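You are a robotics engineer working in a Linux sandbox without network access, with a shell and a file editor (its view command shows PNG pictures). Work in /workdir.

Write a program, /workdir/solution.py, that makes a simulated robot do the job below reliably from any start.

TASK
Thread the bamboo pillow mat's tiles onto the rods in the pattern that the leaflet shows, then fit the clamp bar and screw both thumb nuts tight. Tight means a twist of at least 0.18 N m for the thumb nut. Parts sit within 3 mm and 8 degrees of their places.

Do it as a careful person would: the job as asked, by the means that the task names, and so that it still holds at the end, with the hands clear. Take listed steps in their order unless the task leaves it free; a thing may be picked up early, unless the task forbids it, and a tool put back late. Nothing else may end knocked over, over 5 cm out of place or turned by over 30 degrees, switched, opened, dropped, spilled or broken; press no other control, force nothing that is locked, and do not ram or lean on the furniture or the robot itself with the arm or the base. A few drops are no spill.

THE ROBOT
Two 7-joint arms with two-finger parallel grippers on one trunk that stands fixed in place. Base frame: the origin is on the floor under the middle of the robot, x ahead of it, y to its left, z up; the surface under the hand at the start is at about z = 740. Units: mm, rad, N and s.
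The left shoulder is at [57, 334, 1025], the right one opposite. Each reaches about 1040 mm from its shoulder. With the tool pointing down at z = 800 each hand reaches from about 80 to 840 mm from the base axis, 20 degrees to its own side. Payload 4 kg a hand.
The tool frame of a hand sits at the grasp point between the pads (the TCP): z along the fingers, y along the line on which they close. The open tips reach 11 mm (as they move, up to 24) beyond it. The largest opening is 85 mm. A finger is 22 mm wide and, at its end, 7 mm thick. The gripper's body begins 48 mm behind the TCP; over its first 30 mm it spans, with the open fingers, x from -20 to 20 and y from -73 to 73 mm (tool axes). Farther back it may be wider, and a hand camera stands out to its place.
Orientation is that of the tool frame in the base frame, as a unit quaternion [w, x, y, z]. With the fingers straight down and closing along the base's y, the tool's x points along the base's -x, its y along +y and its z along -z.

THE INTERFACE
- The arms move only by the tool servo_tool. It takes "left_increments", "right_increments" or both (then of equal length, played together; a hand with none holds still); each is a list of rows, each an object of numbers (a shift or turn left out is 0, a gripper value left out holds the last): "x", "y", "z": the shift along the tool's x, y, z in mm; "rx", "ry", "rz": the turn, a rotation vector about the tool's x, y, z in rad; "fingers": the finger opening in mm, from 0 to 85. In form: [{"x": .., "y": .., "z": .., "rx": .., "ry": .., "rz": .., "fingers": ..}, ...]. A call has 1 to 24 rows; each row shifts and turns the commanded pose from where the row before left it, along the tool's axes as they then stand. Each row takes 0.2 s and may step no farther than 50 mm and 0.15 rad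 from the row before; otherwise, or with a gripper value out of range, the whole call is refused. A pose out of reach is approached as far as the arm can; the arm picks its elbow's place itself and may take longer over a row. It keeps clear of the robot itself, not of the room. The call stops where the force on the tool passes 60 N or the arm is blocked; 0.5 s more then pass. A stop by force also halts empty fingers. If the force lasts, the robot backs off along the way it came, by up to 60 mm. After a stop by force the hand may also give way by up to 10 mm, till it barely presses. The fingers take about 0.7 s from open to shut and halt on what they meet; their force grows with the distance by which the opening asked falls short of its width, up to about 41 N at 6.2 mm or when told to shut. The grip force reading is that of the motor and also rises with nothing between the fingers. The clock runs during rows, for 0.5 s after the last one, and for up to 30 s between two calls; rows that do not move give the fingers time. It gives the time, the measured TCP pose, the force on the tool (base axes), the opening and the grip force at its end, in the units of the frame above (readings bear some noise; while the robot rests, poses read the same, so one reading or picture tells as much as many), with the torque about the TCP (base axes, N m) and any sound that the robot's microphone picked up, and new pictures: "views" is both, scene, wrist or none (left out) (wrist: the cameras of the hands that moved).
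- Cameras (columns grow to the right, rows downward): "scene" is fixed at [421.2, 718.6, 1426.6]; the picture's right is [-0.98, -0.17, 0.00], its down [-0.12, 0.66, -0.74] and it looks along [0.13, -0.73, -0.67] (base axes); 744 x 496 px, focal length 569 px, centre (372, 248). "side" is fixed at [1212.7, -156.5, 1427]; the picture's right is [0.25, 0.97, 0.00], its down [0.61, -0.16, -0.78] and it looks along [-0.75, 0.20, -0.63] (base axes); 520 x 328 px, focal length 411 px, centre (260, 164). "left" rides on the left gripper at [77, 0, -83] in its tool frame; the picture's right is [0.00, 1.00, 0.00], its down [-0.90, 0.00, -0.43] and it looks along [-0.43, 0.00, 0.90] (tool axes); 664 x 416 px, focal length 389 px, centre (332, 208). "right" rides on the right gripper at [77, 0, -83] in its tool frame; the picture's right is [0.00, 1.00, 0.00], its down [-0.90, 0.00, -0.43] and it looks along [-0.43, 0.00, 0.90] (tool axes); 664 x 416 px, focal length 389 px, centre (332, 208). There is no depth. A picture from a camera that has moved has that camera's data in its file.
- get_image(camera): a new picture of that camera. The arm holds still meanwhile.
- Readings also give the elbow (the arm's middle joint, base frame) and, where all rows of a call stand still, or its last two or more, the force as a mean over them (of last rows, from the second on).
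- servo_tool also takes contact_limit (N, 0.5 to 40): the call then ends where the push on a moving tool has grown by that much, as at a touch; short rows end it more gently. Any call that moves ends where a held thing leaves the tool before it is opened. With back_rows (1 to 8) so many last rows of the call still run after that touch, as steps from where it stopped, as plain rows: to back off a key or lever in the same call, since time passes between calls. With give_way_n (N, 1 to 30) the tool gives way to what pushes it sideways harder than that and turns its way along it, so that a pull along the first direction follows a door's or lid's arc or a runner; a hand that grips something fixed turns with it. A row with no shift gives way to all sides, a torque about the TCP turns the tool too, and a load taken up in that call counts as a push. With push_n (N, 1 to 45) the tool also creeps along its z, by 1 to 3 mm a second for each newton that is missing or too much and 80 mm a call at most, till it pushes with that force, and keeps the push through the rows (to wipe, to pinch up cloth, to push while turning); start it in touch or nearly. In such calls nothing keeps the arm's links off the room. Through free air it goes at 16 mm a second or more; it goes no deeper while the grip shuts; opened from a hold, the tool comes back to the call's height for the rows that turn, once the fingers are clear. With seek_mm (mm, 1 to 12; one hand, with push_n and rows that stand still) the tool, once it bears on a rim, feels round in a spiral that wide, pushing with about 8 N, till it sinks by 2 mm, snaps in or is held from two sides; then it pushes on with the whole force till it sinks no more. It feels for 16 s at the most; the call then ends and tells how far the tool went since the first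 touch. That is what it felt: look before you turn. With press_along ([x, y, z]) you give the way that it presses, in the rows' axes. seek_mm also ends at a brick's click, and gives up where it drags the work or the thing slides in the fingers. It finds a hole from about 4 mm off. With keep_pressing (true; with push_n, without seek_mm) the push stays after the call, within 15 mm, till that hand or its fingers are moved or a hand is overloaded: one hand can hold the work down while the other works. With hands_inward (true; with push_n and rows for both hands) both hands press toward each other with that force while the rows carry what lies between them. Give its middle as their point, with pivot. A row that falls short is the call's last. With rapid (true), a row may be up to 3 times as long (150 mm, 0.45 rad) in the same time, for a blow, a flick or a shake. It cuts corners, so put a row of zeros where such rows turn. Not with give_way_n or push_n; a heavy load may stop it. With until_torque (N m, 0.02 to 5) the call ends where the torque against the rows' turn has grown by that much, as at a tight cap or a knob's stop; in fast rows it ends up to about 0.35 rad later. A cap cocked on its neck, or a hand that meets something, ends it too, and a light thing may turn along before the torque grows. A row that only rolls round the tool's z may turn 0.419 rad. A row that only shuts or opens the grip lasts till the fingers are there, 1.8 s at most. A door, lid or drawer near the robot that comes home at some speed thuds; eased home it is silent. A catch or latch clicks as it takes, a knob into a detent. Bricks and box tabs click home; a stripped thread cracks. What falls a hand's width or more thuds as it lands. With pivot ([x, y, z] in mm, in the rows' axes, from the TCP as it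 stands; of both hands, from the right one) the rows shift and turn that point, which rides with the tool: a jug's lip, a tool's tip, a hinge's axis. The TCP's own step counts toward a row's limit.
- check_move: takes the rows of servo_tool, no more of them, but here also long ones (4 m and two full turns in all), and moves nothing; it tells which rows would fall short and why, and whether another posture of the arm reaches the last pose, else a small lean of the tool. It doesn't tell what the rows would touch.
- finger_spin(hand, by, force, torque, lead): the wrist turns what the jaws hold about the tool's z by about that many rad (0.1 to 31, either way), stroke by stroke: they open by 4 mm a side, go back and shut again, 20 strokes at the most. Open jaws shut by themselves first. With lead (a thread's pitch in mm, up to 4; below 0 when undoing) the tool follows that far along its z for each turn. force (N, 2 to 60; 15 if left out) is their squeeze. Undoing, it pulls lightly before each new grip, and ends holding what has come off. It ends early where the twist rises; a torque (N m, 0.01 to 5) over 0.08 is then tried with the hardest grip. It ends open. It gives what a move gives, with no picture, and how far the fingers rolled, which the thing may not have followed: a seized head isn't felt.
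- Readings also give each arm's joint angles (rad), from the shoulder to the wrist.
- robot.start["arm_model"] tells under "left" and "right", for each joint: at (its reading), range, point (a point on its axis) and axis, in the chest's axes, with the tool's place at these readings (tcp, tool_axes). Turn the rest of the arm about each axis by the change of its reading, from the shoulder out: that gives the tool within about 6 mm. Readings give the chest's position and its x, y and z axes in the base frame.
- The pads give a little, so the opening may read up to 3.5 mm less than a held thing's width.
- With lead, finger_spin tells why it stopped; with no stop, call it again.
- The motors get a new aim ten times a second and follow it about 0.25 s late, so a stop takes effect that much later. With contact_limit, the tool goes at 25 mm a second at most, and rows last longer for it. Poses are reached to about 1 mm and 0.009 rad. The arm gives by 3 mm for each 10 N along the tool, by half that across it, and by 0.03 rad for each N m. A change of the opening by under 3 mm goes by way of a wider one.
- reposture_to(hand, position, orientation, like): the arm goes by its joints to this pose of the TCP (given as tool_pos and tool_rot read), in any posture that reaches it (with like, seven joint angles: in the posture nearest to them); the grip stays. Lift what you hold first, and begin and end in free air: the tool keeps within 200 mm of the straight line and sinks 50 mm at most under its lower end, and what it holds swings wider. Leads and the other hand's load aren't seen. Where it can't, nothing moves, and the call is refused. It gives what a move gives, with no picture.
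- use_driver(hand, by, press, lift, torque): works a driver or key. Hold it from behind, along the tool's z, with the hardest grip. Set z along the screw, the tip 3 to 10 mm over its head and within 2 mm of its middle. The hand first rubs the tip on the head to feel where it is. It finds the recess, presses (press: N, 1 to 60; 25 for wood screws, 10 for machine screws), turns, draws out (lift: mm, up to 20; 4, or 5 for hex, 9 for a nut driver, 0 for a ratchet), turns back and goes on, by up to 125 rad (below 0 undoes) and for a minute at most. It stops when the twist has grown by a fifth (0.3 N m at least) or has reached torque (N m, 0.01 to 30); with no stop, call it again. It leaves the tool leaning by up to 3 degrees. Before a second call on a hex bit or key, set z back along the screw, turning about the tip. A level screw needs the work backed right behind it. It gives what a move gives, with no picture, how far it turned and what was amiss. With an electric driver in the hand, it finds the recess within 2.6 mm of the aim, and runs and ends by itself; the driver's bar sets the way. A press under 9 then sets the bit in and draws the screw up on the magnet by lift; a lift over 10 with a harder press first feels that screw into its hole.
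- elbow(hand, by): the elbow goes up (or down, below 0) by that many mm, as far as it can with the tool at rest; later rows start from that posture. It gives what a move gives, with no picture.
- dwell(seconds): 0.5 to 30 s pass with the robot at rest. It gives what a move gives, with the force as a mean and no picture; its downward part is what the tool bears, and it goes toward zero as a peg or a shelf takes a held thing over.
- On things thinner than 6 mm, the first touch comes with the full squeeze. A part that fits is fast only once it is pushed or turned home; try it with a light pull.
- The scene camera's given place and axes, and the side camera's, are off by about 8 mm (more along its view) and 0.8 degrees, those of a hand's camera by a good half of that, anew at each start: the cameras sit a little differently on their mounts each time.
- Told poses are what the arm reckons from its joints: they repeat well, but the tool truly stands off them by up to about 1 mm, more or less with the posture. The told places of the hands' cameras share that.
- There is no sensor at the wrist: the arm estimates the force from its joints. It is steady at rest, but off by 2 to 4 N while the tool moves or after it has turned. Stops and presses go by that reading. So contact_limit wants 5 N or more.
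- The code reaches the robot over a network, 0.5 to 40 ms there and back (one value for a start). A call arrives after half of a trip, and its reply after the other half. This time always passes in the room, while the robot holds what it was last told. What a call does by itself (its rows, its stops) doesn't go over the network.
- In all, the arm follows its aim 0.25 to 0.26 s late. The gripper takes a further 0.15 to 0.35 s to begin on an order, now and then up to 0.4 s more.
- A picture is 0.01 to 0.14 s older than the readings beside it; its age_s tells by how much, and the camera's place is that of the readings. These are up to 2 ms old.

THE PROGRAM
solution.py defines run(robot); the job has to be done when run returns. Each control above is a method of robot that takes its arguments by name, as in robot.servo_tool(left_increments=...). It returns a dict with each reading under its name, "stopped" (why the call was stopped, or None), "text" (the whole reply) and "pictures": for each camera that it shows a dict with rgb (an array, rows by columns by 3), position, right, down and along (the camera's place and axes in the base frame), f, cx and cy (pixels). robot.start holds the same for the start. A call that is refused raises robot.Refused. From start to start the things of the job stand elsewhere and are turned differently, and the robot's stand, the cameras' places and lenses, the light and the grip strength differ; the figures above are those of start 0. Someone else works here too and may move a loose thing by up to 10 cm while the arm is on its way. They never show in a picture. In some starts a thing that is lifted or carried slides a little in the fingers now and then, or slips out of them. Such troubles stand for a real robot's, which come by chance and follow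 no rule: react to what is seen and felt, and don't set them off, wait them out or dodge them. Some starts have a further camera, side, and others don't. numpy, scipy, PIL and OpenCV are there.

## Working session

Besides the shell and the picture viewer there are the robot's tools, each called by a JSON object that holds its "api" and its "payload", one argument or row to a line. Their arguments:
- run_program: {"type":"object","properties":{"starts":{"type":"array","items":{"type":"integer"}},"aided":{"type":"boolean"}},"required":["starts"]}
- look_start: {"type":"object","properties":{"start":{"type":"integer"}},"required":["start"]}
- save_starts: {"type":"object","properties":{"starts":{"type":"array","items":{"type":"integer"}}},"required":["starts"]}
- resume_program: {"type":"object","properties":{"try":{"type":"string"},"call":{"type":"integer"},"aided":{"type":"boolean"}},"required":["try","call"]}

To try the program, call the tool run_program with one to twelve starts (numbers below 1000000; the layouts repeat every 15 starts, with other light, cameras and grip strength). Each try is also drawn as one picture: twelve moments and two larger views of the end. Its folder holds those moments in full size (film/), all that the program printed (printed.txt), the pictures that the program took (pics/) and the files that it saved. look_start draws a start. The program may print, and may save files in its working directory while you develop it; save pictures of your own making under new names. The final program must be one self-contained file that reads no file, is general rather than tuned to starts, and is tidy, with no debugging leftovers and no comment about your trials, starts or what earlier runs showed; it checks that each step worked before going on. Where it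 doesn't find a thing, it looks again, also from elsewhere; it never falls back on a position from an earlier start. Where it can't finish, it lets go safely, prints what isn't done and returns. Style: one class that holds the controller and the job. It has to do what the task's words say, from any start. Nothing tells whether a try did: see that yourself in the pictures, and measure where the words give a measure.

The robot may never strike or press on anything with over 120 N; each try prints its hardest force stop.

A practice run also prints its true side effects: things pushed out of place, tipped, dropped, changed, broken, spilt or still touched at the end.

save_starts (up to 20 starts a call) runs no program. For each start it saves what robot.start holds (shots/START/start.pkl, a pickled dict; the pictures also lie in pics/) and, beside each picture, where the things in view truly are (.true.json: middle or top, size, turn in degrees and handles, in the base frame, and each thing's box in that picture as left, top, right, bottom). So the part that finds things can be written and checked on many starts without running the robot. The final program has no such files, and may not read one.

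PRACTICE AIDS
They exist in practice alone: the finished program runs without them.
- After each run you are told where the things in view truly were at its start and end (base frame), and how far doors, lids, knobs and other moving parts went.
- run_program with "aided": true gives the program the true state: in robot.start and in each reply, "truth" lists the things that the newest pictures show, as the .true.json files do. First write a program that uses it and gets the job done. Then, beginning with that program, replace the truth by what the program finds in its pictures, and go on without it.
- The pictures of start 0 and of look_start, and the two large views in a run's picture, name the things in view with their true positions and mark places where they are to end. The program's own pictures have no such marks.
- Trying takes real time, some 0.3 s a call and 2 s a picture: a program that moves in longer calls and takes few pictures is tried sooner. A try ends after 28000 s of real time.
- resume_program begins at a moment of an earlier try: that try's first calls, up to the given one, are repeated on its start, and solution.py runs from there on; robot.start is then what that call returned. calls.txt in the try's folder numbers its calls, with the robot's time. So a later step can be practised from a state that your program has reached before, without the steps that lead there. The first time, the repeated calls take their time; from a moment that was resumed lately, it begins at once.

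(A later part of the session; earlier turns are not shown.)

View /workdir/v/a.png

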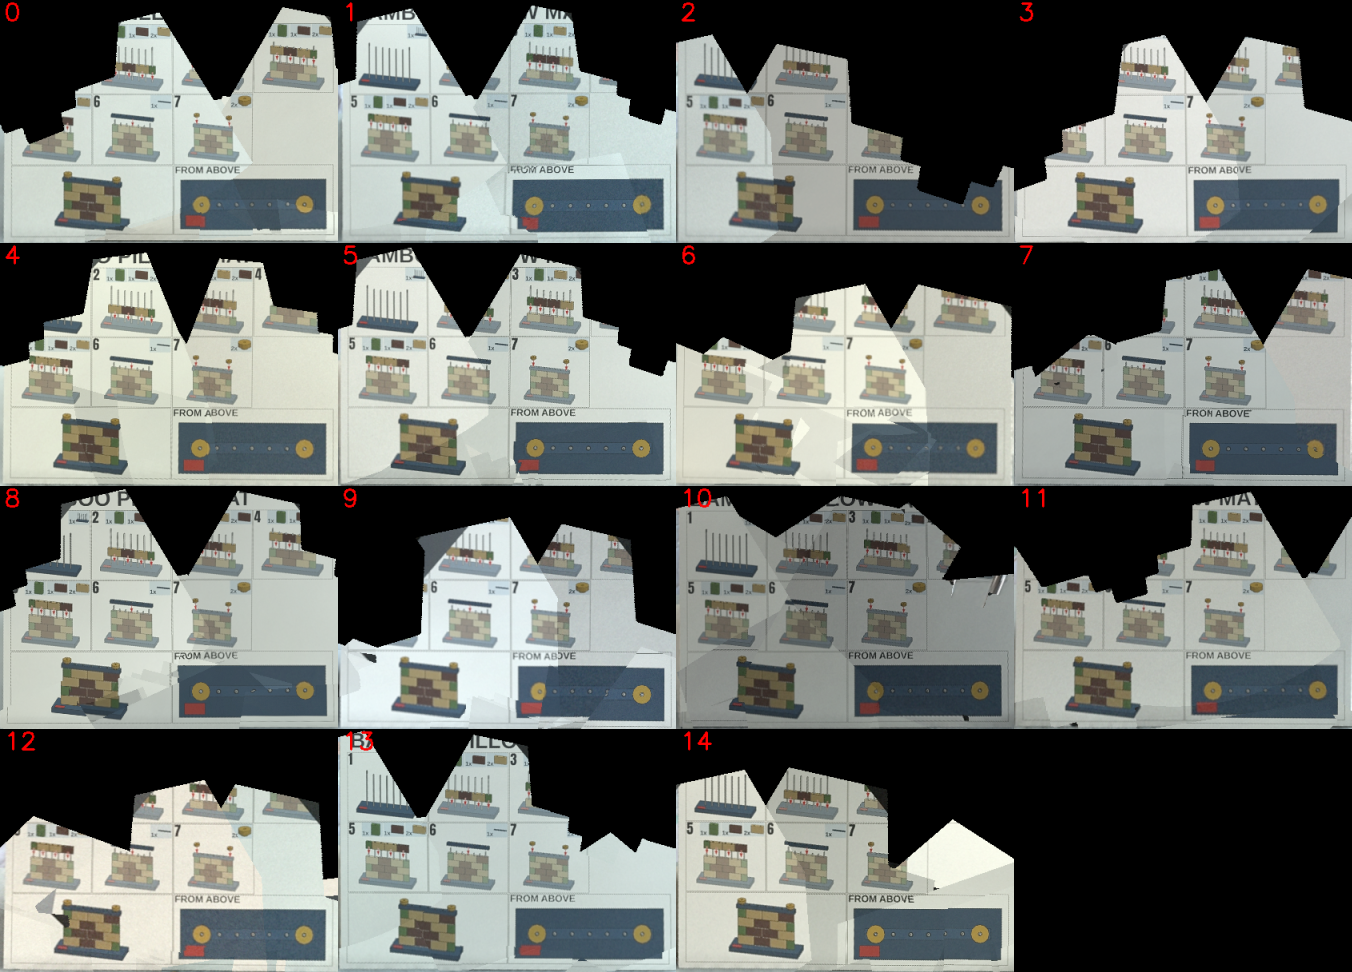

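```bash
cd /workdir && cat dev/p2_job.py | sed -n 1,520p
```

```text
# ---------------------------------------------------------------- grips and places

SAFE = TABLE + ROD_TOPS.max() + 20
HOVER = 50.0
PLAY = 10.0
TILTS = (0, 0.2, -0.2, 0.35, -0.35, 0.5, -0.55, 0.65, 0.8, 0.95)
SKEWS = (0, 0.25, -0.25, 0.5, -0.5)
CAMERA = np.array([77.0, 0, -83])
HOME_JOINTS = [-0.2, 0.5, -0.7, 1.45, 0.3, 1.4, 2.5]
LEAD, NUT_START = 0.8, 153.0
TWIST_WANTED, TWIST_LEAST = 0.4, 0.27
WRIST_GIVE = 0.03


class Stuck(Exception):
    """The job cannot go on."""


def make_slots():
    """The places of all parts on the block, in the order of the work."""
    slots = []
    for row, kinds in enumerate(PATTERN):
        spans = np.array([len(PARTS[kind].holes) for kind in kinds])
        middles = RODS[0] + PITCH * (np.cumsum(spans) - (spans + 1) / 2)
        for k in np.argsort(spans, kind="stable"):
            slots.append(Record(kind=kinds[k], x=middles[k], z=BASE + row * PARTS[kinds[k]].size[2],
                                name=f"tile {k + 1} of row {row + 1}"))
    top = slots[-1].z + PARTS["light"].size[2]
    slots.append(Record(kind="bar", x=0.0, z=top, name="the clamp bar"))
    for x, name in ((RODS[0], "the thumb nut by the red mark"), (RODS[-1], "the other thumb nut")):
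        slots.append(Record(kind="nut", x=x, z=top + PARTS["bar"].size[2], name=name))
    for slot in slots:
        slot.done = False
    return slots


def upright(pose):
    return pose[2, 2] > 0.9


def grips(part):
    """Ways to take a part as it lies. A slender one can be taken askew: the pads then turn it square."""
    shape, corners = PARTS[part.kind], placed(part.pose, grid(*bounds(part.kind)))
    height = np.ptp(corners[:, 2]) - shape.hub * (part.pose[2, 2] < -0.9)
    depth = 14 if height > 20 else 5.5 if part.kind == "bar" and not upright(part.pose) else 10
    across = [(np.arctan2(axis[0], -axis[1]), width) for axis, width in zip(part.pose[:3, :3].T, shape.size)
              if abs(axis[2]) < 0.3]
    if part.kind == "nut" and abs(part.pose[2, 2]) > 0.9:
        sides = [(*across[0], turn, 0) for turn in np.arange(12) * PI / 12]
    else:
        length = max(width for _, width in across)
        sides = [(heading, width, skew, skew) for (heading, width), skew in product(across, SKEWS)
                 if width < 60 and (skew == 0 or length > 3 * width)]
    for (heading, width, turn, skew), back, tilt in product(sides, (0, PI), TILTS):
        corner = 0.0 if height > 20 else -6 * np.clip(tilt / 0.3, -1, 1)
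        level = max(height - depth, 2.5 + (11 - abs(corner)) * abs(np.sin(tilt)))
        anchor = np.append(corners[:, :2].mean(0), corners[:, 2].min() + level)
        square, tool = (pointing_down(anchor, heading + back + extra, tilt) @ frame((-corner, 0, -fingertip(width)))
                        for extra in (0, turn))
        yield Record(part=part, tool=tool, tilt=tilt, skew=skew, width=width, held=inv(square) @ part.pose,
                     opening=width + 48 * abs(skew) + PLAY)


def same_grip(a, b):
    holes = a.held[:3, 2] @ b.held[:3, 2]
    return ((a.tilt, a.skew, a.width) == (b.tilt, b.skew, b.width)
            and (holes if a.part.kind == "nut" else abs(holes)) > 0.9
            and norm(rotation_of(a.tool @ inv(b.tool))) < (0.14 if a.part.kind == "nut" else 0.3))


def righting(part):
    """Ways to set a part down so that it ends upright, or nearer to that.

    Each gives its pose as it is let go, its pose at rest and how far the fingers open. The bar
    is leant past its balance, and a nut that is upside down first goes onto its rim.
    """
    level = np.eye(4)
    if part.kind == "bar" and not upright(part.pose):
        edge_at = bounds("bar")[0, 1] * Y
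        return [(frame(edge_at, 0.77 * X) @ frame(-edge_at), level, PLAY / 2)]
    if part.kind != "nut":
        return [(level, level, PLAY), (upside_down(part.kind), level, PLAY)]
    return [(pose, pose, PLAY) for pose in (fallen_poses("nut") if part.pose[2, 2] < -0.9 else [level])]


def as_it_lies(part):
    poses = [np.eye(4), upside_down(part.kind)] + fallen_poses(part.kind)
    pose = max(poses, key=lambda pose: pose[2, :3] @ part.pose[2, :3])
    return [(pose, pose, PLAY)]


def as_row(step):
    return dict(zip(("x", "y", "z", "rx", "ry", "rz"), map(float, np.r_[place_of(step), rotation_of(step)])))


def sweep(start, goal, turning):
    """Even steps between two tool poses, with the heading turned by the given angle."""
    shift = place_of(goal) - place_of(start)
    lean = rotation_of(frame(rotation=-turning * UP) @ goal @ inv(start))
    count = int(max(norm(shift) / 42, np.hypot(turning, norm(lean)) / 0.135)) + 1
    return [shifted(shifted(start, share * shift, share * lean), 0, share * turning * UP)
            for share in np.linspace(0, 1, count + 1)]


def in_range(arm, tool):
    """The pose, moved toward the shoulder or away from it as far as the arm asks."""
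    outward = unit((placed(tool, -HAND * UP) - arm.shoulder) * [1, 1, 0])
    for _ in range(80):
        way = int(too_near(arm, tool)) - int(too_far(arm, tool))
        if not way:
            break
        tool = shifted(tool, 4 * way * outward)
    return tool


def headroom(tool, opening, load):
    """How far the hand and its load are above the height at which they pass over the rods."""
    low = lowest(tool, opening)
    if load:
        low = min(low, placed(tool @ load.held, grid(*bounds(load.kind)))[:, 2].min())
    return low - SAFE


def column(arm, tool, opening, load=None):
    """The way from a pose up to the height of travel."""
    rise = max(-headroom(tool, opening, load), 0)
    heights = np.linspace(0, rise, 1 + int(np.ceil(rise / 28)))
    return [tool] + [in_range(arm, shifted(tool, height * UP)) for height in heights[1:]]


def room(tool, opening, load, points):
    """The least distance of the hand, and of its load's core, from the points."""
    gap = clearance(tool, hand_boxes(opening), points)
    return min(gap, clearance(tool @ load.held, core(load.kind)[None], points)) if load else gap


def grip_room(arm, grip, points):
    """How much room the hand has as it takes a part, or sets it down, and lifts it."""
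    load = Record(kind=grip.part.kind, held=grip.held)
    own = placed(grip.tool @ grip.held, body(load.kind))
    if lowest(grip.tool, grip.width) < TABLE + 0.5 or clearance(grip.tool, hand_boxes(grip.opening), own) < 2:
        return 0.0
    way = column(arm, grip.tool, grip.opening, load)
    return min([room(way[0], grip.opening, load if grip.skew else None, points)]
               + [room(tool, grip.opening, load, points) for tool in way[1:]])


def setting_down(grip, way, at, yaw):
    """How the hand stands as it sets a gripped part on the table in one of the ways of righting()."""
    (pose, rest, play), ground = way, standing(at, yaw)
    part = Record(kind=grip.part.kind, pose=ground @ rest, score=1.5, misses=0)
    return Record(part=part, pose=ground @ pose, tool=ground @ pose @ inv(grip.held), held=grip.held,
                  width=grip.width, opening=grip.width + play, skew=0)


def possible(grip, ways):
    """Those ways of setting a part down in which the hand comes from above and stays off the table."""
    tools = [setting_down(grip, way, (0, 0), 0).tool for way in ways]
    return [way for way, tool in zip(ways, tools) if tool[2, 2] < -0.4 and lowest(tool, grip.width) > TABLE + 0.5]


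def reachable(arm, tool):
    return within_reach(arm, tool) and within_reach(arm, shifted(tool, HOVER * UP))


def over(arm, slot, held, turned, height):
    """The tool's pose that has a held part's underside at a height over its place."""
    return arm.block @ frame((slot.x, 0, height), turned * UP) @ inv(held)


class MatBuilder:
    """Finds the parts with the hand cameras and builds the mat, one arm at a time."""

    def __init__(self, robot):
        self.robot = robot
        self.readings = robot.start
        self.arms = [self.make_arm("left", 1), self.make_arm("right", -1)]
        self.active = None
        self.slots = make_slots()
        self.block = self.leaflet = None
        self.parts = []
        self.leads = [38.0, 0.0]

    def make_arm(self, name, side):
        start = self.robot.start
        joints = start["arm_model"][name]["point"]
        shoulder = np.append(joints[0][:2], joints[1][2]) @ np.array(start["chest axes"]) + start["chest position"]
        arm = Record(name=name, side=side, shoulder=shoulder, mount=np.eye(4), table_colour=None, block=None,
                     opening=85.0, load=None, parked=False)
        arm.aim = self.measured(arm)
        return arm

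    # ------------------------------------------------------------ moving

    def reading(self, arm, name):
        return self.readings[f"{arm.name}_{name}"]

    def measured(self, arm):
        w, x, y, z = self.reading(arm, "tool_rot")
        return frame(self.reading(arm, "tool_pos"), Rotation.from_quat([x, y, z, w]).as_rotvec())

    def servo(self, arm, rows, aim, **options):
        """Plays rows and tells if the hand got to the aim; the next rows count from where it is."""
        try:
            self.readings = self.robot.servo_tool(**{f"{arm.name}_increments": rows}, **options)
        except self.robot.Refused as refusal:
            self.readings = {**self.robot.dwell(seconds=0.5), "stopped": str(refusal)}
        pose = self.measured(arm)
        turn = rotation_of(pose @ inv(aim))
        arrived = not self.readings["stopped"] and apart(pose, aim) < 7 and norm(turn) < 0.03
        arm.aim = shifted(pose, 0, -0.7 * turn) if arrived else pose
        return arrived

    def play(self, arm, poses, step=48.0, turn=0.145, opening=None, **options):
        """Moves through the poses; tells whether the hand got to the last."""
        poses = list(poses)
        while poses:
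            path = [arm.aim]
            while poses and len(path) < 24:
                steps = between(path[-1], poses[0], step, turn)
                if len(path) + len(steps) <= 24:
                    poses.pop(0)
                path += steps[:24 - len(path)]
            rows = [as_row(inv(a) @ b) for a, b in zip(path, path[1:])] + [{}]
            if opening is not None:
                rows[0]["fingers"] = arm.opening = float(opening)
                opening = None
            if not self.servo(arm, rows, path[-1], **options):
                return False
        return True

    def feel(self, arm, poses, step=5.0, limit=8):
        """Moves slowly and stops at a touch."""
        return self.play(arm, poses, step, contact_limit=limit)

    def fingers(self, arm, opening):
        self.servo(arm, [{"fingers": float(opening)}], arm.aim)
        arm.opening = max(self.reading(arm, "width"), opening)

    def holding(self, arm):
        """Whether the hand still has its load; a load that is gone is forgotten."""
        if arm.load and not -5 < self.reading(arm, "width") - arm.load.width < 2.5:
            arm.load = None
        return arm.load is not None

    def crossing(self, arm, start, goal):
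        """The way at the height of travel; it keeps off the leaflet and the end of the wrist's roll."""
        angles = self.reading(arm, "joint angles")
        turning = wrap(heading_of(goal) - heading_of(start))
        rolls = [posture(arm, pose).roll + PI * (angles[5] < 0) for pose in sweep(start, goal, turning)]
        roll = np.unwrap([arm.side * angles[6]] + rolls)[-1]
        if abs(roll) > PI + 0.1:
            turning += 2 * PI * np.sign(roll)
        for limit in (np.inf, 750, 680, 610, 540):
            a, b = (shifted(pose, min(limit - pose[0, 3], 0) * X) for pose in (start, goal))
            way = [in_range(arm, shifted(pose, max(-headroom(pose, arm.opening, arm.load), 0) * UP))
                   for pose in sweep(a, b, turning)]
            if all(room(pose, arm.opening, arm.load, self.leaflet_points()) > 20 for pose in way):
                break
        return way

    def travel(self, arm, goal, opening=None):
        """Goes up, across and down to a pose, the other arm out of the way; tells if it got there."""
        for other in self.arms:
            if other is not arm and not other.parked:
                self.park(other)
        self.active, arm.parked = arm, False
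        return self.go(arm, goal, opening)

    def go(self, arm, goal, opening=None):
        loaded = self.holding(arm)
        for attempt in range(3):
            angles = self.reading(arm, "joint angles")
            if attempt == 2 or not 0 < angles[1] < 1.75 or angles[5] < 0:
                self.unwind(arm)
            rise = column(arm, arm.aim, arm.opening, arm.load)
            fall = column(arm, goal, arm.opening if opening is None else opening, arm.load)[::-1]
            way = self.crossing(arm, rise[-1], fall[0]) + fall[:1]
            if opening is None:
                arrived = self.play(arm, rise + way)
            else:
                arrived = self.play(arm, rise[1:]) and self.play(arm, way, opening=opening)
            if arrived:
                return self.feel(arm, fall[1:], 45, limit=10)
            if loaded and not self.holding(arm):
                break
        return False

    def unwind(self, arm):
        """Takes an arm that has twisted itself up to a plain posture with the elbow up."""
        top = column(arm, arm.aim, arm.opening, arm.load)[-1]
        self.play(arm, [top, in_range(arm, shifted(top, 80 * UP + min(600 - top[0, 3], 0) * X))])
        for position in ([490, 280 * arm.side, 1060], [*arm.aim[:2, 3], 1100], [400, 450 * arm.side, 1150]):
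            try:
                self.readings = self.robot.reposture_to(hand=arm.name, position=list(map(float, position)),
                                                        orientation=[0, 0, 1, 0], like=HOME_JOINTS)
            except self.robot.Refused:
                continue
            arm.aim = self.measured(arm)
            return

    def park(self, arm):
        arm.parked = self.go(arm, pointing_down((410, 540 * arm.side, 1040), PI + 0.9 * arm.side))

    # ------------------------------------------------------------ what stands in the way

    def leaflet_points(self):
        return np.empty((0, 3)) if self.leaflet is None else placed(self.leaflet, LEAFLET)

    def rod_points(self):
        return placed(self.block, np.vstack([grid((x, 0, BASE), (x, 0, top), 4) for x, top in zip(RODS, ROD_TOPS)]))

    def fixtures(self):
        """The block, the parts on it and the leaflet, as convex bodies."""
        bodies = [placed(self.block, grid(*BLOCK))]
        bodies += [placed(self.block @ frame((slot.x, 0, slot.z)), grid(*bounds(slot.kind)))
                   for slot in self.slots if slot.done]
        return bodies + ([] if self.leaflet is None else [placed(self.leaflet, on_board(grid(*BOARD)))])

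    def fixed_points(self):
        mat = grid((RODS[0] - 12, -6.5, BASE), (RODS[-1] + 12, 6.5, ROD_TOPS.min()), 8)
        return np.vstack([placed(self.block, np.r_[grid(*BLOCK, 9), mat]), self.rod_points(), self.leaflet_points()])

    def obstacles(self, but=None):
        loose = [placed(part.pose, grid(*bounds(part.kind), 6)) for part in self.parts if part is not but]
        return np.vstack([self.fixed_points(), *loose])

    # ------------------------------------------------------------ looking

    def shoot(self, arm):
        picture = self.robot.get_image(camera=arm.name)["pictures"][arm.name]
        return Record(arm=arm, picture=picture, tool=self.measured(arm), width=self.reading(arm, "width"))

    def view_of(self, shot):
        view = make_view(shot.picture, shot.arm.mount, shot.arm.table_colour)
        view.whole = Record(**vars(view))
        return without(view, [placed(shot.tool, grid(*box)) for box in finger_boxes(shot.width)])

    def look(self, arm):
        return self.view_of(self.shoot(arm))

    def shoot_at(self, arm, target, swing=0.0, distance=400):
        """A picture of a place on the table, from the arm's side of it or swung round from there."""
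        target = np.append(target[:2], TABLE)
        back = unit((arm.shoulder - target) * [1, 1, 0])
        straight = pointing_down(target, np.arctan2(back[1], back[0]) + arm.side * swing)
        for lean, extra in product((0, 0.15, -0.15, 0.3, -0.3, 0.45, -0.45, 0.6), (0, 50)):
            sight = CAMERA + (distance + extra) * unit(np.array([-0.33, 0, 1]))
            tool = shifted(straight, 0, lean * np.cross(UP, back)) @ frame(-sight)
            if (within_reach(arm, tool) and headroom(tool, arm.opening, arm.load) >= 0
                    and room(tool, arm.opening, arm.load, self.leaflet_points()) > 25):
                opening = None if arm.load or arm.opening < 1 else 0
                return self.shoot(arm) if self.travel(arm, tool, opening) else None
        return None

    def mat_views(self, arm):
        """Views of the mat: from both its sides near where the hand is, then from farther off."""
        start = column(arm, arm.aim, arm.opening, arm.load)[-1]
        sides = sorted((1, -1), key=lambda side: side * arm.block[:3, 1] @ (place_of(start) - arm.shoulder))
        for side in sides:
            tool = in_range(arm, shifted(start, side * 120 * arm.block[:3, 1]))
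            if room(tool, arm.opening, arm.load, self.leaflet_points()) > 20 and self.travel(arm, tool):
                yield self.look(arm)
        for swing, side in product((0.5, 1.9, -1.4), sides):
            shot = self.shoot_at(arm, placed(self.block, 80 * side * Y), swing, 420)
            if shot:
                yield self.view_of(shot)

    def nearer_arm(self, point):
        return min(self.arms, key=lambda arm: norm(arm.shoulder[:2] - point[:2]) - 80 * (arm is self.active))

    def fit_block(self, view, guess, spread, reaches):
        """The block's pose, true at the height of the rods' tips, if the view bears it out."""
        boxes = [bounds(slot.kind) + (slot.x, 0, slot.z) for slot in self.slots if slot.done]
        found = fit(view, block_model(placed(inv(guess), place_of(view.pose)), boxes), guess, spread, reaches)
        if found.score < 0.6 or len(found.matches.points) < 30:
            return None
        return standing(placed(found.pose, ROD_TOPS.min() * UP), yaw_of(found.pose))

    def set_block(self, pose):
        self.block = standing(place_of(pose), yaw_of(pose))
        for arm in self.arms:
            arm.block = self.block

    def calibrate_cameras(self, shots):
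        """Works out how the cameras sit on their mounts; gives the names of those that saw the block."""
        for arm in self.arms:
            arm.mount = np.eye(4)
        marks = [thing for shot in shots for thing in find_marked(self.view_of(shot)) if thing.kind == "block"]
        if not marks:
            return []
        block = max(marks[-4:], key=lambda thing: thing.score).pose
        for least in (0.5, 0.6):
            cameras = [int(shot.arm is self.arms[1]) for shot in shots]
            block, mounts, scores = calibrate([self.view_of(shot) for shot in shots], cameras, block)
            shots = [shot for shot, score in zip(shots, scores) if score > least]
            if not shots:
                return []
        self.set_block(block)
        for arm, mount in zip(self.arms, mounts):
            arm.mount = mount
        return [shot.arm.name for shot in shots]

    def note_leaflet(self, views):
        sightings = [thing for view in views for thing in find_marked(view) if thing.kind == "leaflet"]
        if sightings:
            self.leaflet = max(sightings, key=lambda thing: thing.score).pose

    def missing(self):
        """The kinds of which fewer loose parts are known than are still needed."""
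        wanted = [slot.kind for slot in self.slots if not slot.done]
        kinds = [part.kind for part in self.parts] + [arm.load.kind for arm in self.arms if arm.load]
        return [kind for kind in PARTS if kinds.count(kind) < wanted.count(kind)]

    def note(self, view, fallen=()):
        """Brings the list of loose parts up to date with what a view shows."""
        view = without(view, self.fixtures())
        known = []
        for part in self.parts:
            seen, inside, _ = cover(view, placed(part.pose, body(part.kind)), view.masks[PARTS[part.kind].colour])
            if seen < 0.95 or inside > 0.05:
                known.append((part.score, part))
        known += [(part.score + 0.3, part) for part in find_parts(view)]
        view = without(view, [placed(part.pose, body(part.kind)) for _, part in known])
        known += [(part.score, part) for kind in fallen for part in find_fallen(view, kind)]
        self.parts = distinct(part for _, part in sorted(known, key=lambda entry: -entry[0]))

    def search(self, found, near, most=None):
        """Looks over the table, from near a place outward and then from other sides, till found() holds."""
        places = sorted(grid((340, -440), (860, 440), 190), key=lambda place: norm(place - near[:2]))
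        for swing, place in list(product((0.5, 1.9, -1.4), [near[:2]] + places))[:most]:
            if found():
                break
            shot = self.shoot_at(self.nearer_arm(place), place, swing, 340)
            if shot:
                view = self.view_of(shot)
                if self.leaflet is None:
                    self.note_leaflet([view])
                self.note(view, self.missing())
        return found()

    def strays(self, kind, place, swing):
        """Spots on or by the block that show a kind's colour where no part is known, from near a place outward."""
        shot = self.shoot_at(self.nearer_arm(place), place, swing, 340)
        if not shot:
            return []
        view = self.view_of(shot)
        self.note(view, self.missing())
        block, *known = self.fixtures() + [placed(part.pose, body(part.kind)) for part in self.parts]
        view = without(view, known + [block if kind == "bar" else placed(self.block, grid(*MARK))], 4)
        spots = [at_height(view, pixel, TABLE + BASE + 6) for pixel in patches(view, kind)]
        return sorted((spot for spot in spots if clearance(self.block, BLOCK[None], spot[None]) < 29),
                      key=lambda spot: norm(spot - place))

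    def survey(self):
        """Finds the block, the leaflet and the parts, and calibrates both hand cameras."""
        shots = []
        for swing, aside in ((0.5, 210), (1.6, 60), (-1.2, 380)):
            for arm, x in product(self.arms, (400, 620, 830)):
                shots.append(self.shoot_at(arm, np.array([x, aside * arm.side]), swing))
            shots = [shot for shot in shots if shot]
            for arm in self.arms:
                colours = [chroma(shot.picture["rgb"][:250:2, ::2]) for shot in shots if shot.arm is arm]
                arm.table_colour = np.median(np.reshape(colours, (-1, 2)), 0)
            if self.calibrate_cameras(shots):
                break
        else:
            raise Stuck("the block with the rods is nowhere to be seen")
        self.note_leaflet(map(self.view_of, shots))
        seen = []
        for swings in ((0.3, 1.7, 3.1, 4.5), (1.0, 2.4, -0.5, -1.1)):
            for arm, swing in product(self.arms[::-1], swings):
                if seen.count(arm.name) < 3:
                    shots.append(self.shoot_at(arm, place_of(self.block), swing, 340))
            shots = [shot for shot in shots if shot]
            seen = self.calibrate_cameras(shots)
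        views = [self.view_of(shot) for shot in shots]
        self.note_leaflet(views)
        for view in views:
            self.note(view)

    def measure_load(self, arm, view):
        """Finds how the part sits in the fingers, also if it has slid."""
        tool = self.measured(arm)
        found = find_held(view.whole, arm.load.kind, tool, arm.load.held)
        if found.score > 0.4:
            arm.load.held = inv(tool) @ found.pose
        return found.score > 0.4

    def measure_block(self, arm, view):
        """Finds the block as this arm's camera has it in its present posture."""
        if arm.load:
            view = without(view, [placed(self.measured(arm) @ arm.load.held, body(arm.load.kind))])
        pose = self.fit_block(view, arm.block, (1.2, 1.5, 0.7, 0.004, 0.002, 0.01), (6, 4, 3, 2, 2))
        if pose is not None:
            arm.block = self.block = pose
        return pose is not None

    def find_block(self, arm):
        """Looks for the block from other sides, at its place and wherever its red mark shows."""
        for view in self.mat_views(arm):
            if self.measure_block(arm, view):
                return
            for guess in [thing.pose for thing in find_marked(view) if thing.kind == "block"] + [self.block]:
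                pose = self.fit_block(view, guess, (10, 10, 0.5, 0.001, 0.001, 0.05), (12, 8, 5, 3, 2, 2))
                if pose is not None:
                    self.set_block(pose)
                    return
        raise Stuck("the block with the rods is no longer to be seen")

    # ------------------------------------------------------------ planning

    def delivery(self, arm, slot, held, width):
        """The best way round to bring a part onto its rods, and the height at which to let it go."""
        rods, board, boxes = self.rod_points(), self.leaflet_points(), hand_boxes(width)
        lift = NUT_START if slot.kind == "nut" else slot.z
        ways = []
        for turned in np.arange(0, 2 * PI, PI / 6 if slot.kind == "nut" else PI):
```

```bash
cd /workdir && cat dev/p2_job.py | sed -n 520,1000p
```

```text
        for turned in np.arange(0, 2 * PI, PI / 6 if slot.kind == "nut" else PI):
            top = over(arm, slot, held, turned, SAFE - TABLE)
            if not within_reach(arm, top) or (slot.kind != "nut" and abs(held[1, 1]) < 0.9):
                continue
            for drop in range(0, 81 if slot.kind in PATTERN[0] else 1, 3):
                low = over(arm, slot, held, turned, lift + drop)
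                if clearance(low, boxes, rods) > 3.2:
                    if within_reach(arm, low) and clearance(low, boxes, board) > 12:
                        state = posture(arm, top)
                        cost = (max(drop - 63, 0) / 20 + max(state.stretch - 690, 0) / 60
                                + abs(state.roll) / 20 + (abs(state.roll) > 2.8))
                        ways.append(Record(turned=turned, height=lift + drop, cost=cost))
                    break
        return min(ways, key=lambda way: way.cost, default=None)

    def effort(self, arm, grip):
        state = posture(arm, grip.tool)
        return (2 * abs(grip.tilt) + (grip.tilt < 0) / 10 + 6 * abs(grip.skew) + (arm is not self.active) / 4
                + abs(state.roll) / 20 + (abs(state.roll) > 2.8) / 2 + max(state.stretch - 690, 0) / 60
                + max(-arm.side * grip.tool[1, 3], 0) / 400 + grip.part.misses)

    def direct_grips(self, slot, parts, known):
        """Grips by which a part can go straight onto its rods, the easiest first."""
        ways = []
        for arm, part in product(self.arms, parts):
            for grip in grips(part) if upright(part.pose) else ():
                if abs(grip.tilt) < 0.6 and reachable(arm, grip.tool):
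                    key = arm.name, grip.tilt, grip.width
                    if key not in known:
                        known[key] = self.delivery(arm, slot, grip.held, grip.width)
                    if known[key]:
                        grip.arm, grip.cost = arm, self.effort(arm, grip) + known[key].cost
                        ways.append(grip)
        return sorted(ways, key=lambda grip: grip.cost)

    def reachable_grips(self, parts):
        found = [Record(**vars(grip), arm=arm) for part in parts for grip in grips(part)
                 for arm in self.arms if reachable(arm, grip.tool)]
        return sorted(found, key=lambda grip: self.effort(grip.arm, grip))

    def free_spots(self, grip, ways):
        """Free places to set a gripped part down on in one of some ways, the handiest first."""
        arm, points, ways = grip.arm, self.obstacles(grip.part), possible(grip, ways)
        best = np.array([500, np.clip(self.block[1, 3], -100, 100)])
        for at in sorted(grid((340, -320), (660, 320), 40), key=lambda at: norm(at - best)):
            if not ways or norm(points[:, :2] - at, axis=1).min() < 55:
                continue
            for yaw, way in product(np.arange(8) * PI / 4, ways):
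                down = setting_down(grip, way, at, yaw)
                if (reachable(arm, down.tool) and posture(arm, down.tool).bend > 0.5
                        and grip_room(arm, down, points) > 15):
                    yield down

    def relay_spot(self, slot, grip, ways, known):
        """A place for a gripped part from which it can go onto its rods, or else be righted."""
        points = self.obstacles(grip.part)
        for down in self.free_spots(grip, ways):
            if upright(down.part.pose):
                onward = self.direct_grips(slot, [down.part], known)[:2]
            else:
                onward = [way for way in self.reachable_grips([down.part]) if possible(way, righting(down.part))]
            if any(grip_room(way.arm, way, points) > 15 for way in onward):
                return down
        return None

    def plan(self, slot):
        """Chooses a part, an arm and a grip; a part that cannot go straight on is first righted or moved."""
        parts, known = [part for part in self.parts if part.kind == slot.kind], {}
        points = {id(part): self.obstacles(part) for part in parts}
        direct, indirect, rooms = self.direct_grips(slot, parts, known), self.reachable_grips(parts), {}
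        for least, (choice, ways) in product((7.0, 3.0, 1.5), ((direct, None), (indirect, righting),
                                                               (indirect, as_it_lies))):
            for grip in choice:
                if id(grip) not in rooms:
                    rooms[id(grip)] = grip_room(grip.arm, grip, points[id(grip.part)])
                if rooms[id(grip)] > least:
                    grip.spot = ways and self.relay_spot(slot, grip, ways(grip.part), known)
                    if grip.spot or not ways:
                        return grip
        return None

    def drags(self, spot, part, lead):
        """Ways to draw a thing from a spot, to the most open place first.

        Each is an arm, its pose with the fingertips some way short of the spot, and its shift,
        which never leads toward the block.
        """
        fixed, points = self.fixed_points(), self.obstacles(part)

        def gap(pull):
            return min(norm((points - spot - pull)[:, :2], axis=1).min(), 60)

        def free(arm, tool):
            return reachable(arm, tool) and all(room(pose, 0, None, fixed) > 3 for pose in column(arm, tool, 0))

        arms = sorted(self.arms, key=lambda arm: arm is not self.nearer_arm(spot))
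        leans = [0 * UP] + [angle * axis for angle, axis in product((0.15, 0.3, 0.5, 0.7), circle(12))]
        hands = [(arm, shifted(pointing_down(spot, heading), 0, lean) @ frame(-fingertip(0) * UP))
                 for lean, arm, heading in product(leans, arms, np.arange(12) * PI / 6)]
        hands = [hand for hand in hands if free(*hand)][:60]
        pulls = sorted((length * way for length, way in product((40, 80, 150), circle(16))),
                       key=lambda pull: (norm(pull) + norm((spot + pull)[:2] - (520, 0))) / 10 - gap(pull))
        for pull in [pull for pull in pulls if gap(pull) > gap(0) + 10 and gap(pull / 2) > min(gap(0) - 4, 20)]:
            path = np.linspace(-lead * unit(pull), pull, 7)
            off_block = (abs(placed(inv(self.block), spot + path)) - BLOCK[1])[:, :2].max(1)
            for arm, tool in hands if off_block.min() >= min(off_block[0], 20) else ():
                if all(free(arm, shifted(tool, by)) for by in path):
                    yield arm, shifted(tool, path[0]), pull - path[0]

    def longest_stroke(self, slot):
        """The arm, grip and first heading with which a nut can be turned farthest at one go."""
        rods, board = placed(self.block, np.c_[RODS, 0 * RODS, ROD_TOPS][[0, -1]]), self.leaflet_points()
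        strokes = []
        for arm, grip in product(self.arms, grips(Record(kind="nut", pose=np.eye(4)))):
            if abs(wrap(heading_of(grip.tool))) > 0.1:
                continue
            run = []
            for turned in np.arange(0, -4 * PI, -PI / 12):
                tools = [over(arm, slot, grip.held, turned, height) for height in (slot.z, SAFE - TABLE)]
                free = all(within_reach(arm, tool) and abs(posture(arm, tool).roll) < 2.75
                           and room(tool, grip.opening, None, board) > 18
                           and room(tool, grip.width, None, rods) > 8 for tool in tools)
                run = run + [turned] if free else []
                if len(run) > 2 and len(run) % 2:
                    angle = run[0] - run[-1]
                    strokes.append(Record(arm=arm, grip=grip, turned=run[0], angle=angle,
                                          worth=angle * (1 - abs(grip.tilt) / 2) + 0.3 * (arm is self.active)))
        if not strokes:
            raise Stuck(f"{slot.name} is out of reach")
        return max(strokes, key=lambda stroke: stroke.worth)

    # ------------------------------------------------------------ handling

    def pick(self, plan):
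        """Looks at the part from close by, and takes it if it is still as planned."""
        arm, kind = plan.arm, plan.part.kind
        plan.part.misses += 1
        if not self.travel(arm, shifted(plan.tool, HOVER * UP), plan.opening):
            return False
        view = self.look(arm)
        self.parts = [part for part in self.parts if part is not plan.part]
        self.note(view)
        near = [part for part in self.parts if part.kind == kind and apart(part.pose, plan.part.pose) < 20]
        part = near[0] if near else confirm(view, kind, plan.part.pose, (10, 7, 5, 3, 2))
        if not part:
            return False
        self.parts = [other for other in self.parts if other is not part] + [part]
        part.misses = plan.part.misses
        grip = next((grip for grip in grips(part) if same_grip(grip, plan)), None)
        if not grip or grip_room(arm, grip, self.obstacles(part)) < 1:
            return False
        if not self.feel(arm, [shifted(grip.tool, 30 * UP), grip.tool]):
            return False
        self.fingers(arm, 0)
        arm.load = Record(kind=kind, held=plan.held, width=grip.width)
        if not self.holding(arm):
            self.fingers(arm, grip.opening)
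            return False
        self.parts = [other for other in self.parts if other is not part]
        return True

    def let_go(self, arm):
        self.fingers(arm, arm.load.width + PLAY)
        arm.load = None

    def set_down(self, arm, spot):
        """Sets the held part on the table and draws the fingers back from it."""
        if not (self.travel(arm, shifted(spot.pose @ inv(arm.load.held), HOVER * UP)) and self.holding(arm)):
            return
        self.measure_load(arm, self.look(arm))
        tool = spot.pose @ inv(arm.load.held)
        if self.feel(arm, [shifted(tool, 6 * UP)]):
            self.feel(arm, [shifted(tool, -1.2 * UP)], 1.5, limit=6)
        if self.holding(arm):
            self.fingers(arm, spot.opening)
            arm.load = None
            self.play(arm, [arm.aim @ frame((0, 0, -18))], 4)
            self.parts.append(spot.part)

    def put_aside(self, arm):
        """Sets a part that is still in the hand on a free place, or lets it go just above the table."""
        for _ in range(2):
            if self.holding(arm):
                part = Record(kind=arm.load.kind, pose=arm.aim @ arm.load.held)
                grip = Record(arm=arm, part=part, **vars(arm.load))
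                spot = next(self.free_spots(grip, as_it_lies(part)), None)
                if spot:
                    self.set_down(arm, spot)
        if self.holding(arm):
            points = self.obstacles()[:, :2]
            at = max(grid((380, 0), (620, 300), 40) * (1, arm.side),
                     key=lambda at: norm(points - at, axis=1).min())
            tool = pointing_down((*at, TABLE + fingertip(arm.opening) + 2), PI)
            if self.travel(arm, shifted(tool, HOVER * UP)):
                self.feel(arm, [tool], 2, limit=6)
            if self.holding(arm):
                self.let_go(arm)

    def drag(self, spot, part=None):
        """Draws a part that cannot be gripped into the open: in turn with the shut fingers on it and behind it."""
        spot = np.append(spot[:2], TABLE + BASE + 11)
        self.leads.reverse()
        way = next((way for lead in self.leads for way in self.drags(spot, part, lead)), None)
        if not way:
            return False
        arm, tool, pull = way
        if not self.travel(arm, shifted(tool, HOVER * UP), 0):
            return False
        self.feel(arm, [shifted(tool, -24 * UP)], 2.5, limit=5)
        under_way = shifted(arm.aim, 12 * unit(pull))
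        self.play(arm, between(arm.aim, under_way, 1.5) + [shifted(arm.aim, pull)], 6,
                  push_n=6, press_along=(-arm.aim[2, :3]).tolist())
        self.parts = [other for other in self.parts if other is not part]
        self.search(lambda: not self.missing(), place_of(tool) + pull, 4)
        return True

    def clear_block(self, kind):
        """Looks for a lost part that lies on the block or leans on it; tells if one was found."""
        for swing, side in product((0.5, 1.9, -1.4), (1, -1)):
            spots = self.strays(kind, placed(self.block, 60 * side * Y), swing)
            spots = spots and self.strays(kind, spots[0], swing) or spots
            if kind not in self.missing() or (spots and self.drag(spots[0])):
                return True
        return False

    def load_height(self, arm):
        return (self.measured(arm) @ arm.load.held)[2, 3] - TABLE

    def line_up(self, arm, slot):
        """Brings the held part over its rods, by pictures that show both; gives the way to go on."""
        block_found = False
        for _ in range(6):
            way = self.holding(arm) and self.delivery(arm, slot, arm.load.held, arm.load.width)
            if not way:
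                return None
            if not self.travel(arm, over(arm, slot, arm.load.held, way.turned, SAFE - TABLE + 1)):
                continue
            view = self.look(arm)
            if not self.holding(arm) or not self.measure_load(arm, view):
                return None
            if not self.measure_block(arm, view) and not block_found:
                self.find_block(arm)
                block_found = True
                continue
            goal = over(arm, slot, arm.load.held, way.turned, SAFE - TABLE + 1)
            if apart(goal, arm.aim) < 5 and norm(rotation_of(goal @ inv(arm.aim))) < 0.05:
                return way
        return None

    def seek(self, arm):
        """Presses the held part down lightly and feels round till its hole takes the rod."""
        self.servo(arm, [{}, {}], arm.aim, push_n=6, seek_mm=4, press_along=(-arm.aim[2, :3]).tolist())

    def thread(self, arm, slot):
        """Lowers the held part onto its rods as far as the hand can follow; tells if it was let go there."""
        tips = ROD_TOPS[abs(RODS - slot.x) < PARTS[slot.kind].size[0] / 2]
        for _ in range(4):
            way = self.line_up(arm, slot)
            if not way:
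                return False
            above, entered = (over(arm, slot, arm.load.held, way.turned, height)
                              for height in (tips.max() + 3, tips.min() - 10))
            level = shifted(above, (arm.aim[2, 3] - above[2, 3]) * UP)
            path = [level] + between(level, above, 5) + between(above, entered, 2)
            if not self.feel(arm, path, limit=7) and self.holding(arm):
                self.seek(arm)
            if self.holding(arm) and self.load_height(arm) < tips.min() - 5:
                low = shifted(arm.aim, (way.height - self.load_height(arm)) * UP)
                if not self.feel(arm, [low]):
                    self.feel(arm, [low], limit=12)
                if self.holding(arm) and self.load_height(arm) < max(way.height + 4, tips.min() - 25):
                    self.let_go(arm)
                    return True
        return False

    def seated(self, arm, slot, proofs):
        """Checks in so many views from the side that a part of the right colour is down in its place."""
        low, high = bounds(slot.kind) + [[2, 1.5, 0], [-2, -1.5, 0]]
        top, mask, votes = grid((*low[:2], high[2]), high), PARTS[slot.kind].colour, []
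        for view in self.mat_views(arm):
            place = arm.block @ frame((slot.x, 0, slot.z))
            seen, inside, _ = cover(view, placed(place, top), view.masks[mask])
            _, aside, above = placed(inv(place), place_of(view.pose)) - top.mean(0)
            if seen > 0.4 and abs(aside) > 0.35 * above:
                votes.append(inside > 0.55)
            slot.done = sum(votes) == proofs
            if slot.done or len(votes) - sum(votes) > 3 - proofs:
                self.note(view)
                break
        return slot.done

    # ------------------------------------------------------------ the nuts

    def screw(self, arm, angle, step, **options):
        """Turns the held nut clockwise along its thread, by so much in each row."""
        centre = place_of(arm.aim @ arm.load.held)
        poses = [frame(centre - LEAD * turn / (2 * PI) * UP, -turn * UP) @ frame(-centre) @ arm.aim
                 for turn in np.linspace(0, angle, 1 + int(np.ceil(angle / step)))[1:]]
        return self.play(arm, poses, turn=1.01 * step, **options)

    def start_nut(self, arm, slot):
        """Feels the held nut onto the end of its rod, and lets it go there."""
        for _ in range(4):
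            way = self.line_up(arm, slot)
            if not way:
                return False
            above, started = (over(arm, slot, arm.load.held, way.turned, height)
                              for height in (ROD_TOPS.max() + 3, NUT_START - 5))
            self.feel(arm, between(arm.aim, above, 5) + between(above, started, 1.5), limit=6)
            if self.holding(arm) and self.load_height(arm) > NUT_START + 3.5:
                self.seek(arm)
            if not self.holding(arm):
                return False
            if abs(self.load_height(arm) - NUT_START) < 3.5 or not self.feel(arm, [above], 2):
                self.screw(arm, 0.5, 0.1)
                self.let_go(arm)
                return True
        return False

    def twist(self, arm):
        """The torque on the hand about the upright through its load."""
        lever = place_of(arm.aim) - place_of(arm.aim @ arm.load.held)
        return self.reading(arm, "wrist_torque")[2] + np.cross(lever / 1000, self.reading(arm, "contact_force"))[2]

    def release_twist(self, arm):
        """Opens the fingers; gives the twist that was on the nut, by the torque and by the wrist's spring."""
        twist, pose = self.twist(arm), self.measured(arm)
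        self.fingers(arm, arm.load.width + PLAY)
        spring = rotation_of(pose @ inv(self.measured(arm)))[2]
        return (twist - self.twist(arm) + spring / WRIST_GIVE) / 2

    def tighten(self, arm, angle):
        """Turns the nut in small steps till it resists or forces the pads apart; tells if it is tight."""
        slack, narrowest, tight = self.twist(arm), self.reading(arm, "width"), False
        for _ in range(int(angle / 0.05)):
            self.screw(arm, 0.05, 0.05)
            narrowest = min(narrowest, self.reading(arm, "width"))
            if self.twist(arm) - slack > TWIST_WANTED or self.reading(arm, "width") > narrowest + 0.5:
                tight = self.release_twist(arm) > TWIST_LEAST
                if tight:
                    break
                slack = self.twist(arm)
                self.fingers(arm, 0)
                narrowest = self.reading(arm, "width")
        self.let_go(arm)
        return tight

    def measure_nut(self, arm, slot):
        """Where the fingers are to take the nut, in the block's frame; its rod may stand a little off."""
        view = self.look(arm)
        self.measure_block(arm, view)
        fits = [fit(view, MODELS["nut"], arm.block @ frame((slot.x, 0, z)), (0.7, 0.7, 3, 0.005, 0.005, 0.001))
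                for z in np.linspace(slot.z, NUT_START, 3)]
        found = max(fits, key=lambda result: result.score)
        x, y, _ = place_of(inv(arm.block) @ found.pose) if found.score > 0.55 else (slot.x, 0, 0)
        return x, y, slot.z + 1.5

    def grip_nut(self, slot, stroke, opening):
        """Closes the fingers on the nut on its rod; tells whether it is there."""
        arm, grip = stroke.arm, stroke.grip
        for lift in (0, 15, 30):
            if not self.travel(arm, over(arm, slot, grip.held, stroke.turned, SAFE - TABLE - 2 + lift), grip.opening):
                continue
            nut = frame(self.measure_nut(arm, slot), stroke.turned * UP)
            if self.feel(arm, [arm.block @ nut @ inv(grip.held)]):
                self.fingers(arm, opening)
                arm.load = Record(kind="nut", held=grip.held, width=grip.width)
                if self.holding(arm) and self.reading(arm, "width") > opening + 0.8:
                    return True
                arm.load = None
                self.fingers(arm, grip.opening)
        return False

    def fasten(self, slot):
        """Runs the nut down its rod stroke by stroke in a light grip, and tightens it in a hard one."""
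        stroke = self.longest_stroke(slot)
        arm = stroke.arm
        for gap in [NUT_START - slot.z] + 5 * [LEAD]:
            for _ in range(int(np.ceil(2 * PI * gap / LEAD / stroke.angle))):
                if not self.grip_nut(slot, stroke, stroke.grip.width - 3):
                    return False
                self.screw(arm, stroke.angle, 0.24, rapid=True)
                self.let_go(arm)
            if not self.grip_nut(slot, stroke, 0):
                return False
            slot.done = self.tighten(arm, min(stroke.angle, 1.6))
            if slot.done:
                return True
        raise Stuck(f"{slot.name} does not get tight")

    # ------------------------------------------------------------ the job

    def drag_any(self, kind):
        return any(self.drag(placed(part.pose, bounds(kind).mean(0)), part) for part in self.parts if part.kind == kind)

    def free_part(self, slot):
        """With no part fit to be taken, draws one out of its corner or looks for a lost one; tells if it could."""
        return (self.drag_any(slot.kind) or (slot.kind in self.missing() and self.clear_block(slot.kind))
                or self.search(lambda: self.plan(slot), place_of(self.active.aim)) or self.drag_any(slot.kind))

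    def install(self, slot):
        """Fetches a part of the right kind and fits it, anew if it is lost on the way."""
        for _ in range(16):
            plan = self.plan(slot)
            if plan is None:
                if not self.free_part(slot):
                    raise Stuck(f"no part for {slot.name} can be found and taken")
                continue
            arm = plan.arm
            if self.pick(plan):
                if plan.spot:
                    self.set_down(arm, plan.spot)
                elif slot.kind == "nut":
                    if self.start_nut(arm, slot) and self.fasten(slot):
                        return
                else:
                    released = self.thread(arm, slot)
                    if not self.holding(arm) and self.seated(arm, slot, 1 if released else 2):
                        return
                self.put_aside(arm)
            if not self.search(lambda: slot.kind not in self.missing(), place_of(arm.aim), 10):
                self.clear_block(slot.kind)
        raise Stuck(f"{slot.name} could not be fitted")

    def run(self):
        try:
            self.survey()
            self.search(lambda: self.leaflet is not None and not self.missing(), place_of(self.block))
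            for slot in self.slots:
                self.install(slot)
        except (Stuck, self.robot.Refused) as trouble:
            print(f"Stopped: {trouble}.")
        for arm in self.arms:
            self.put_aside(arm)
            self.park(arm)
        left = [slot.name for slot in self.slots if not slot.done]
        print("Not done: " + ", ".join(left) + "." if left else "The mat is built and both nuts are tight.")


def run(robot):
    MatBuilder(robot).run()
```

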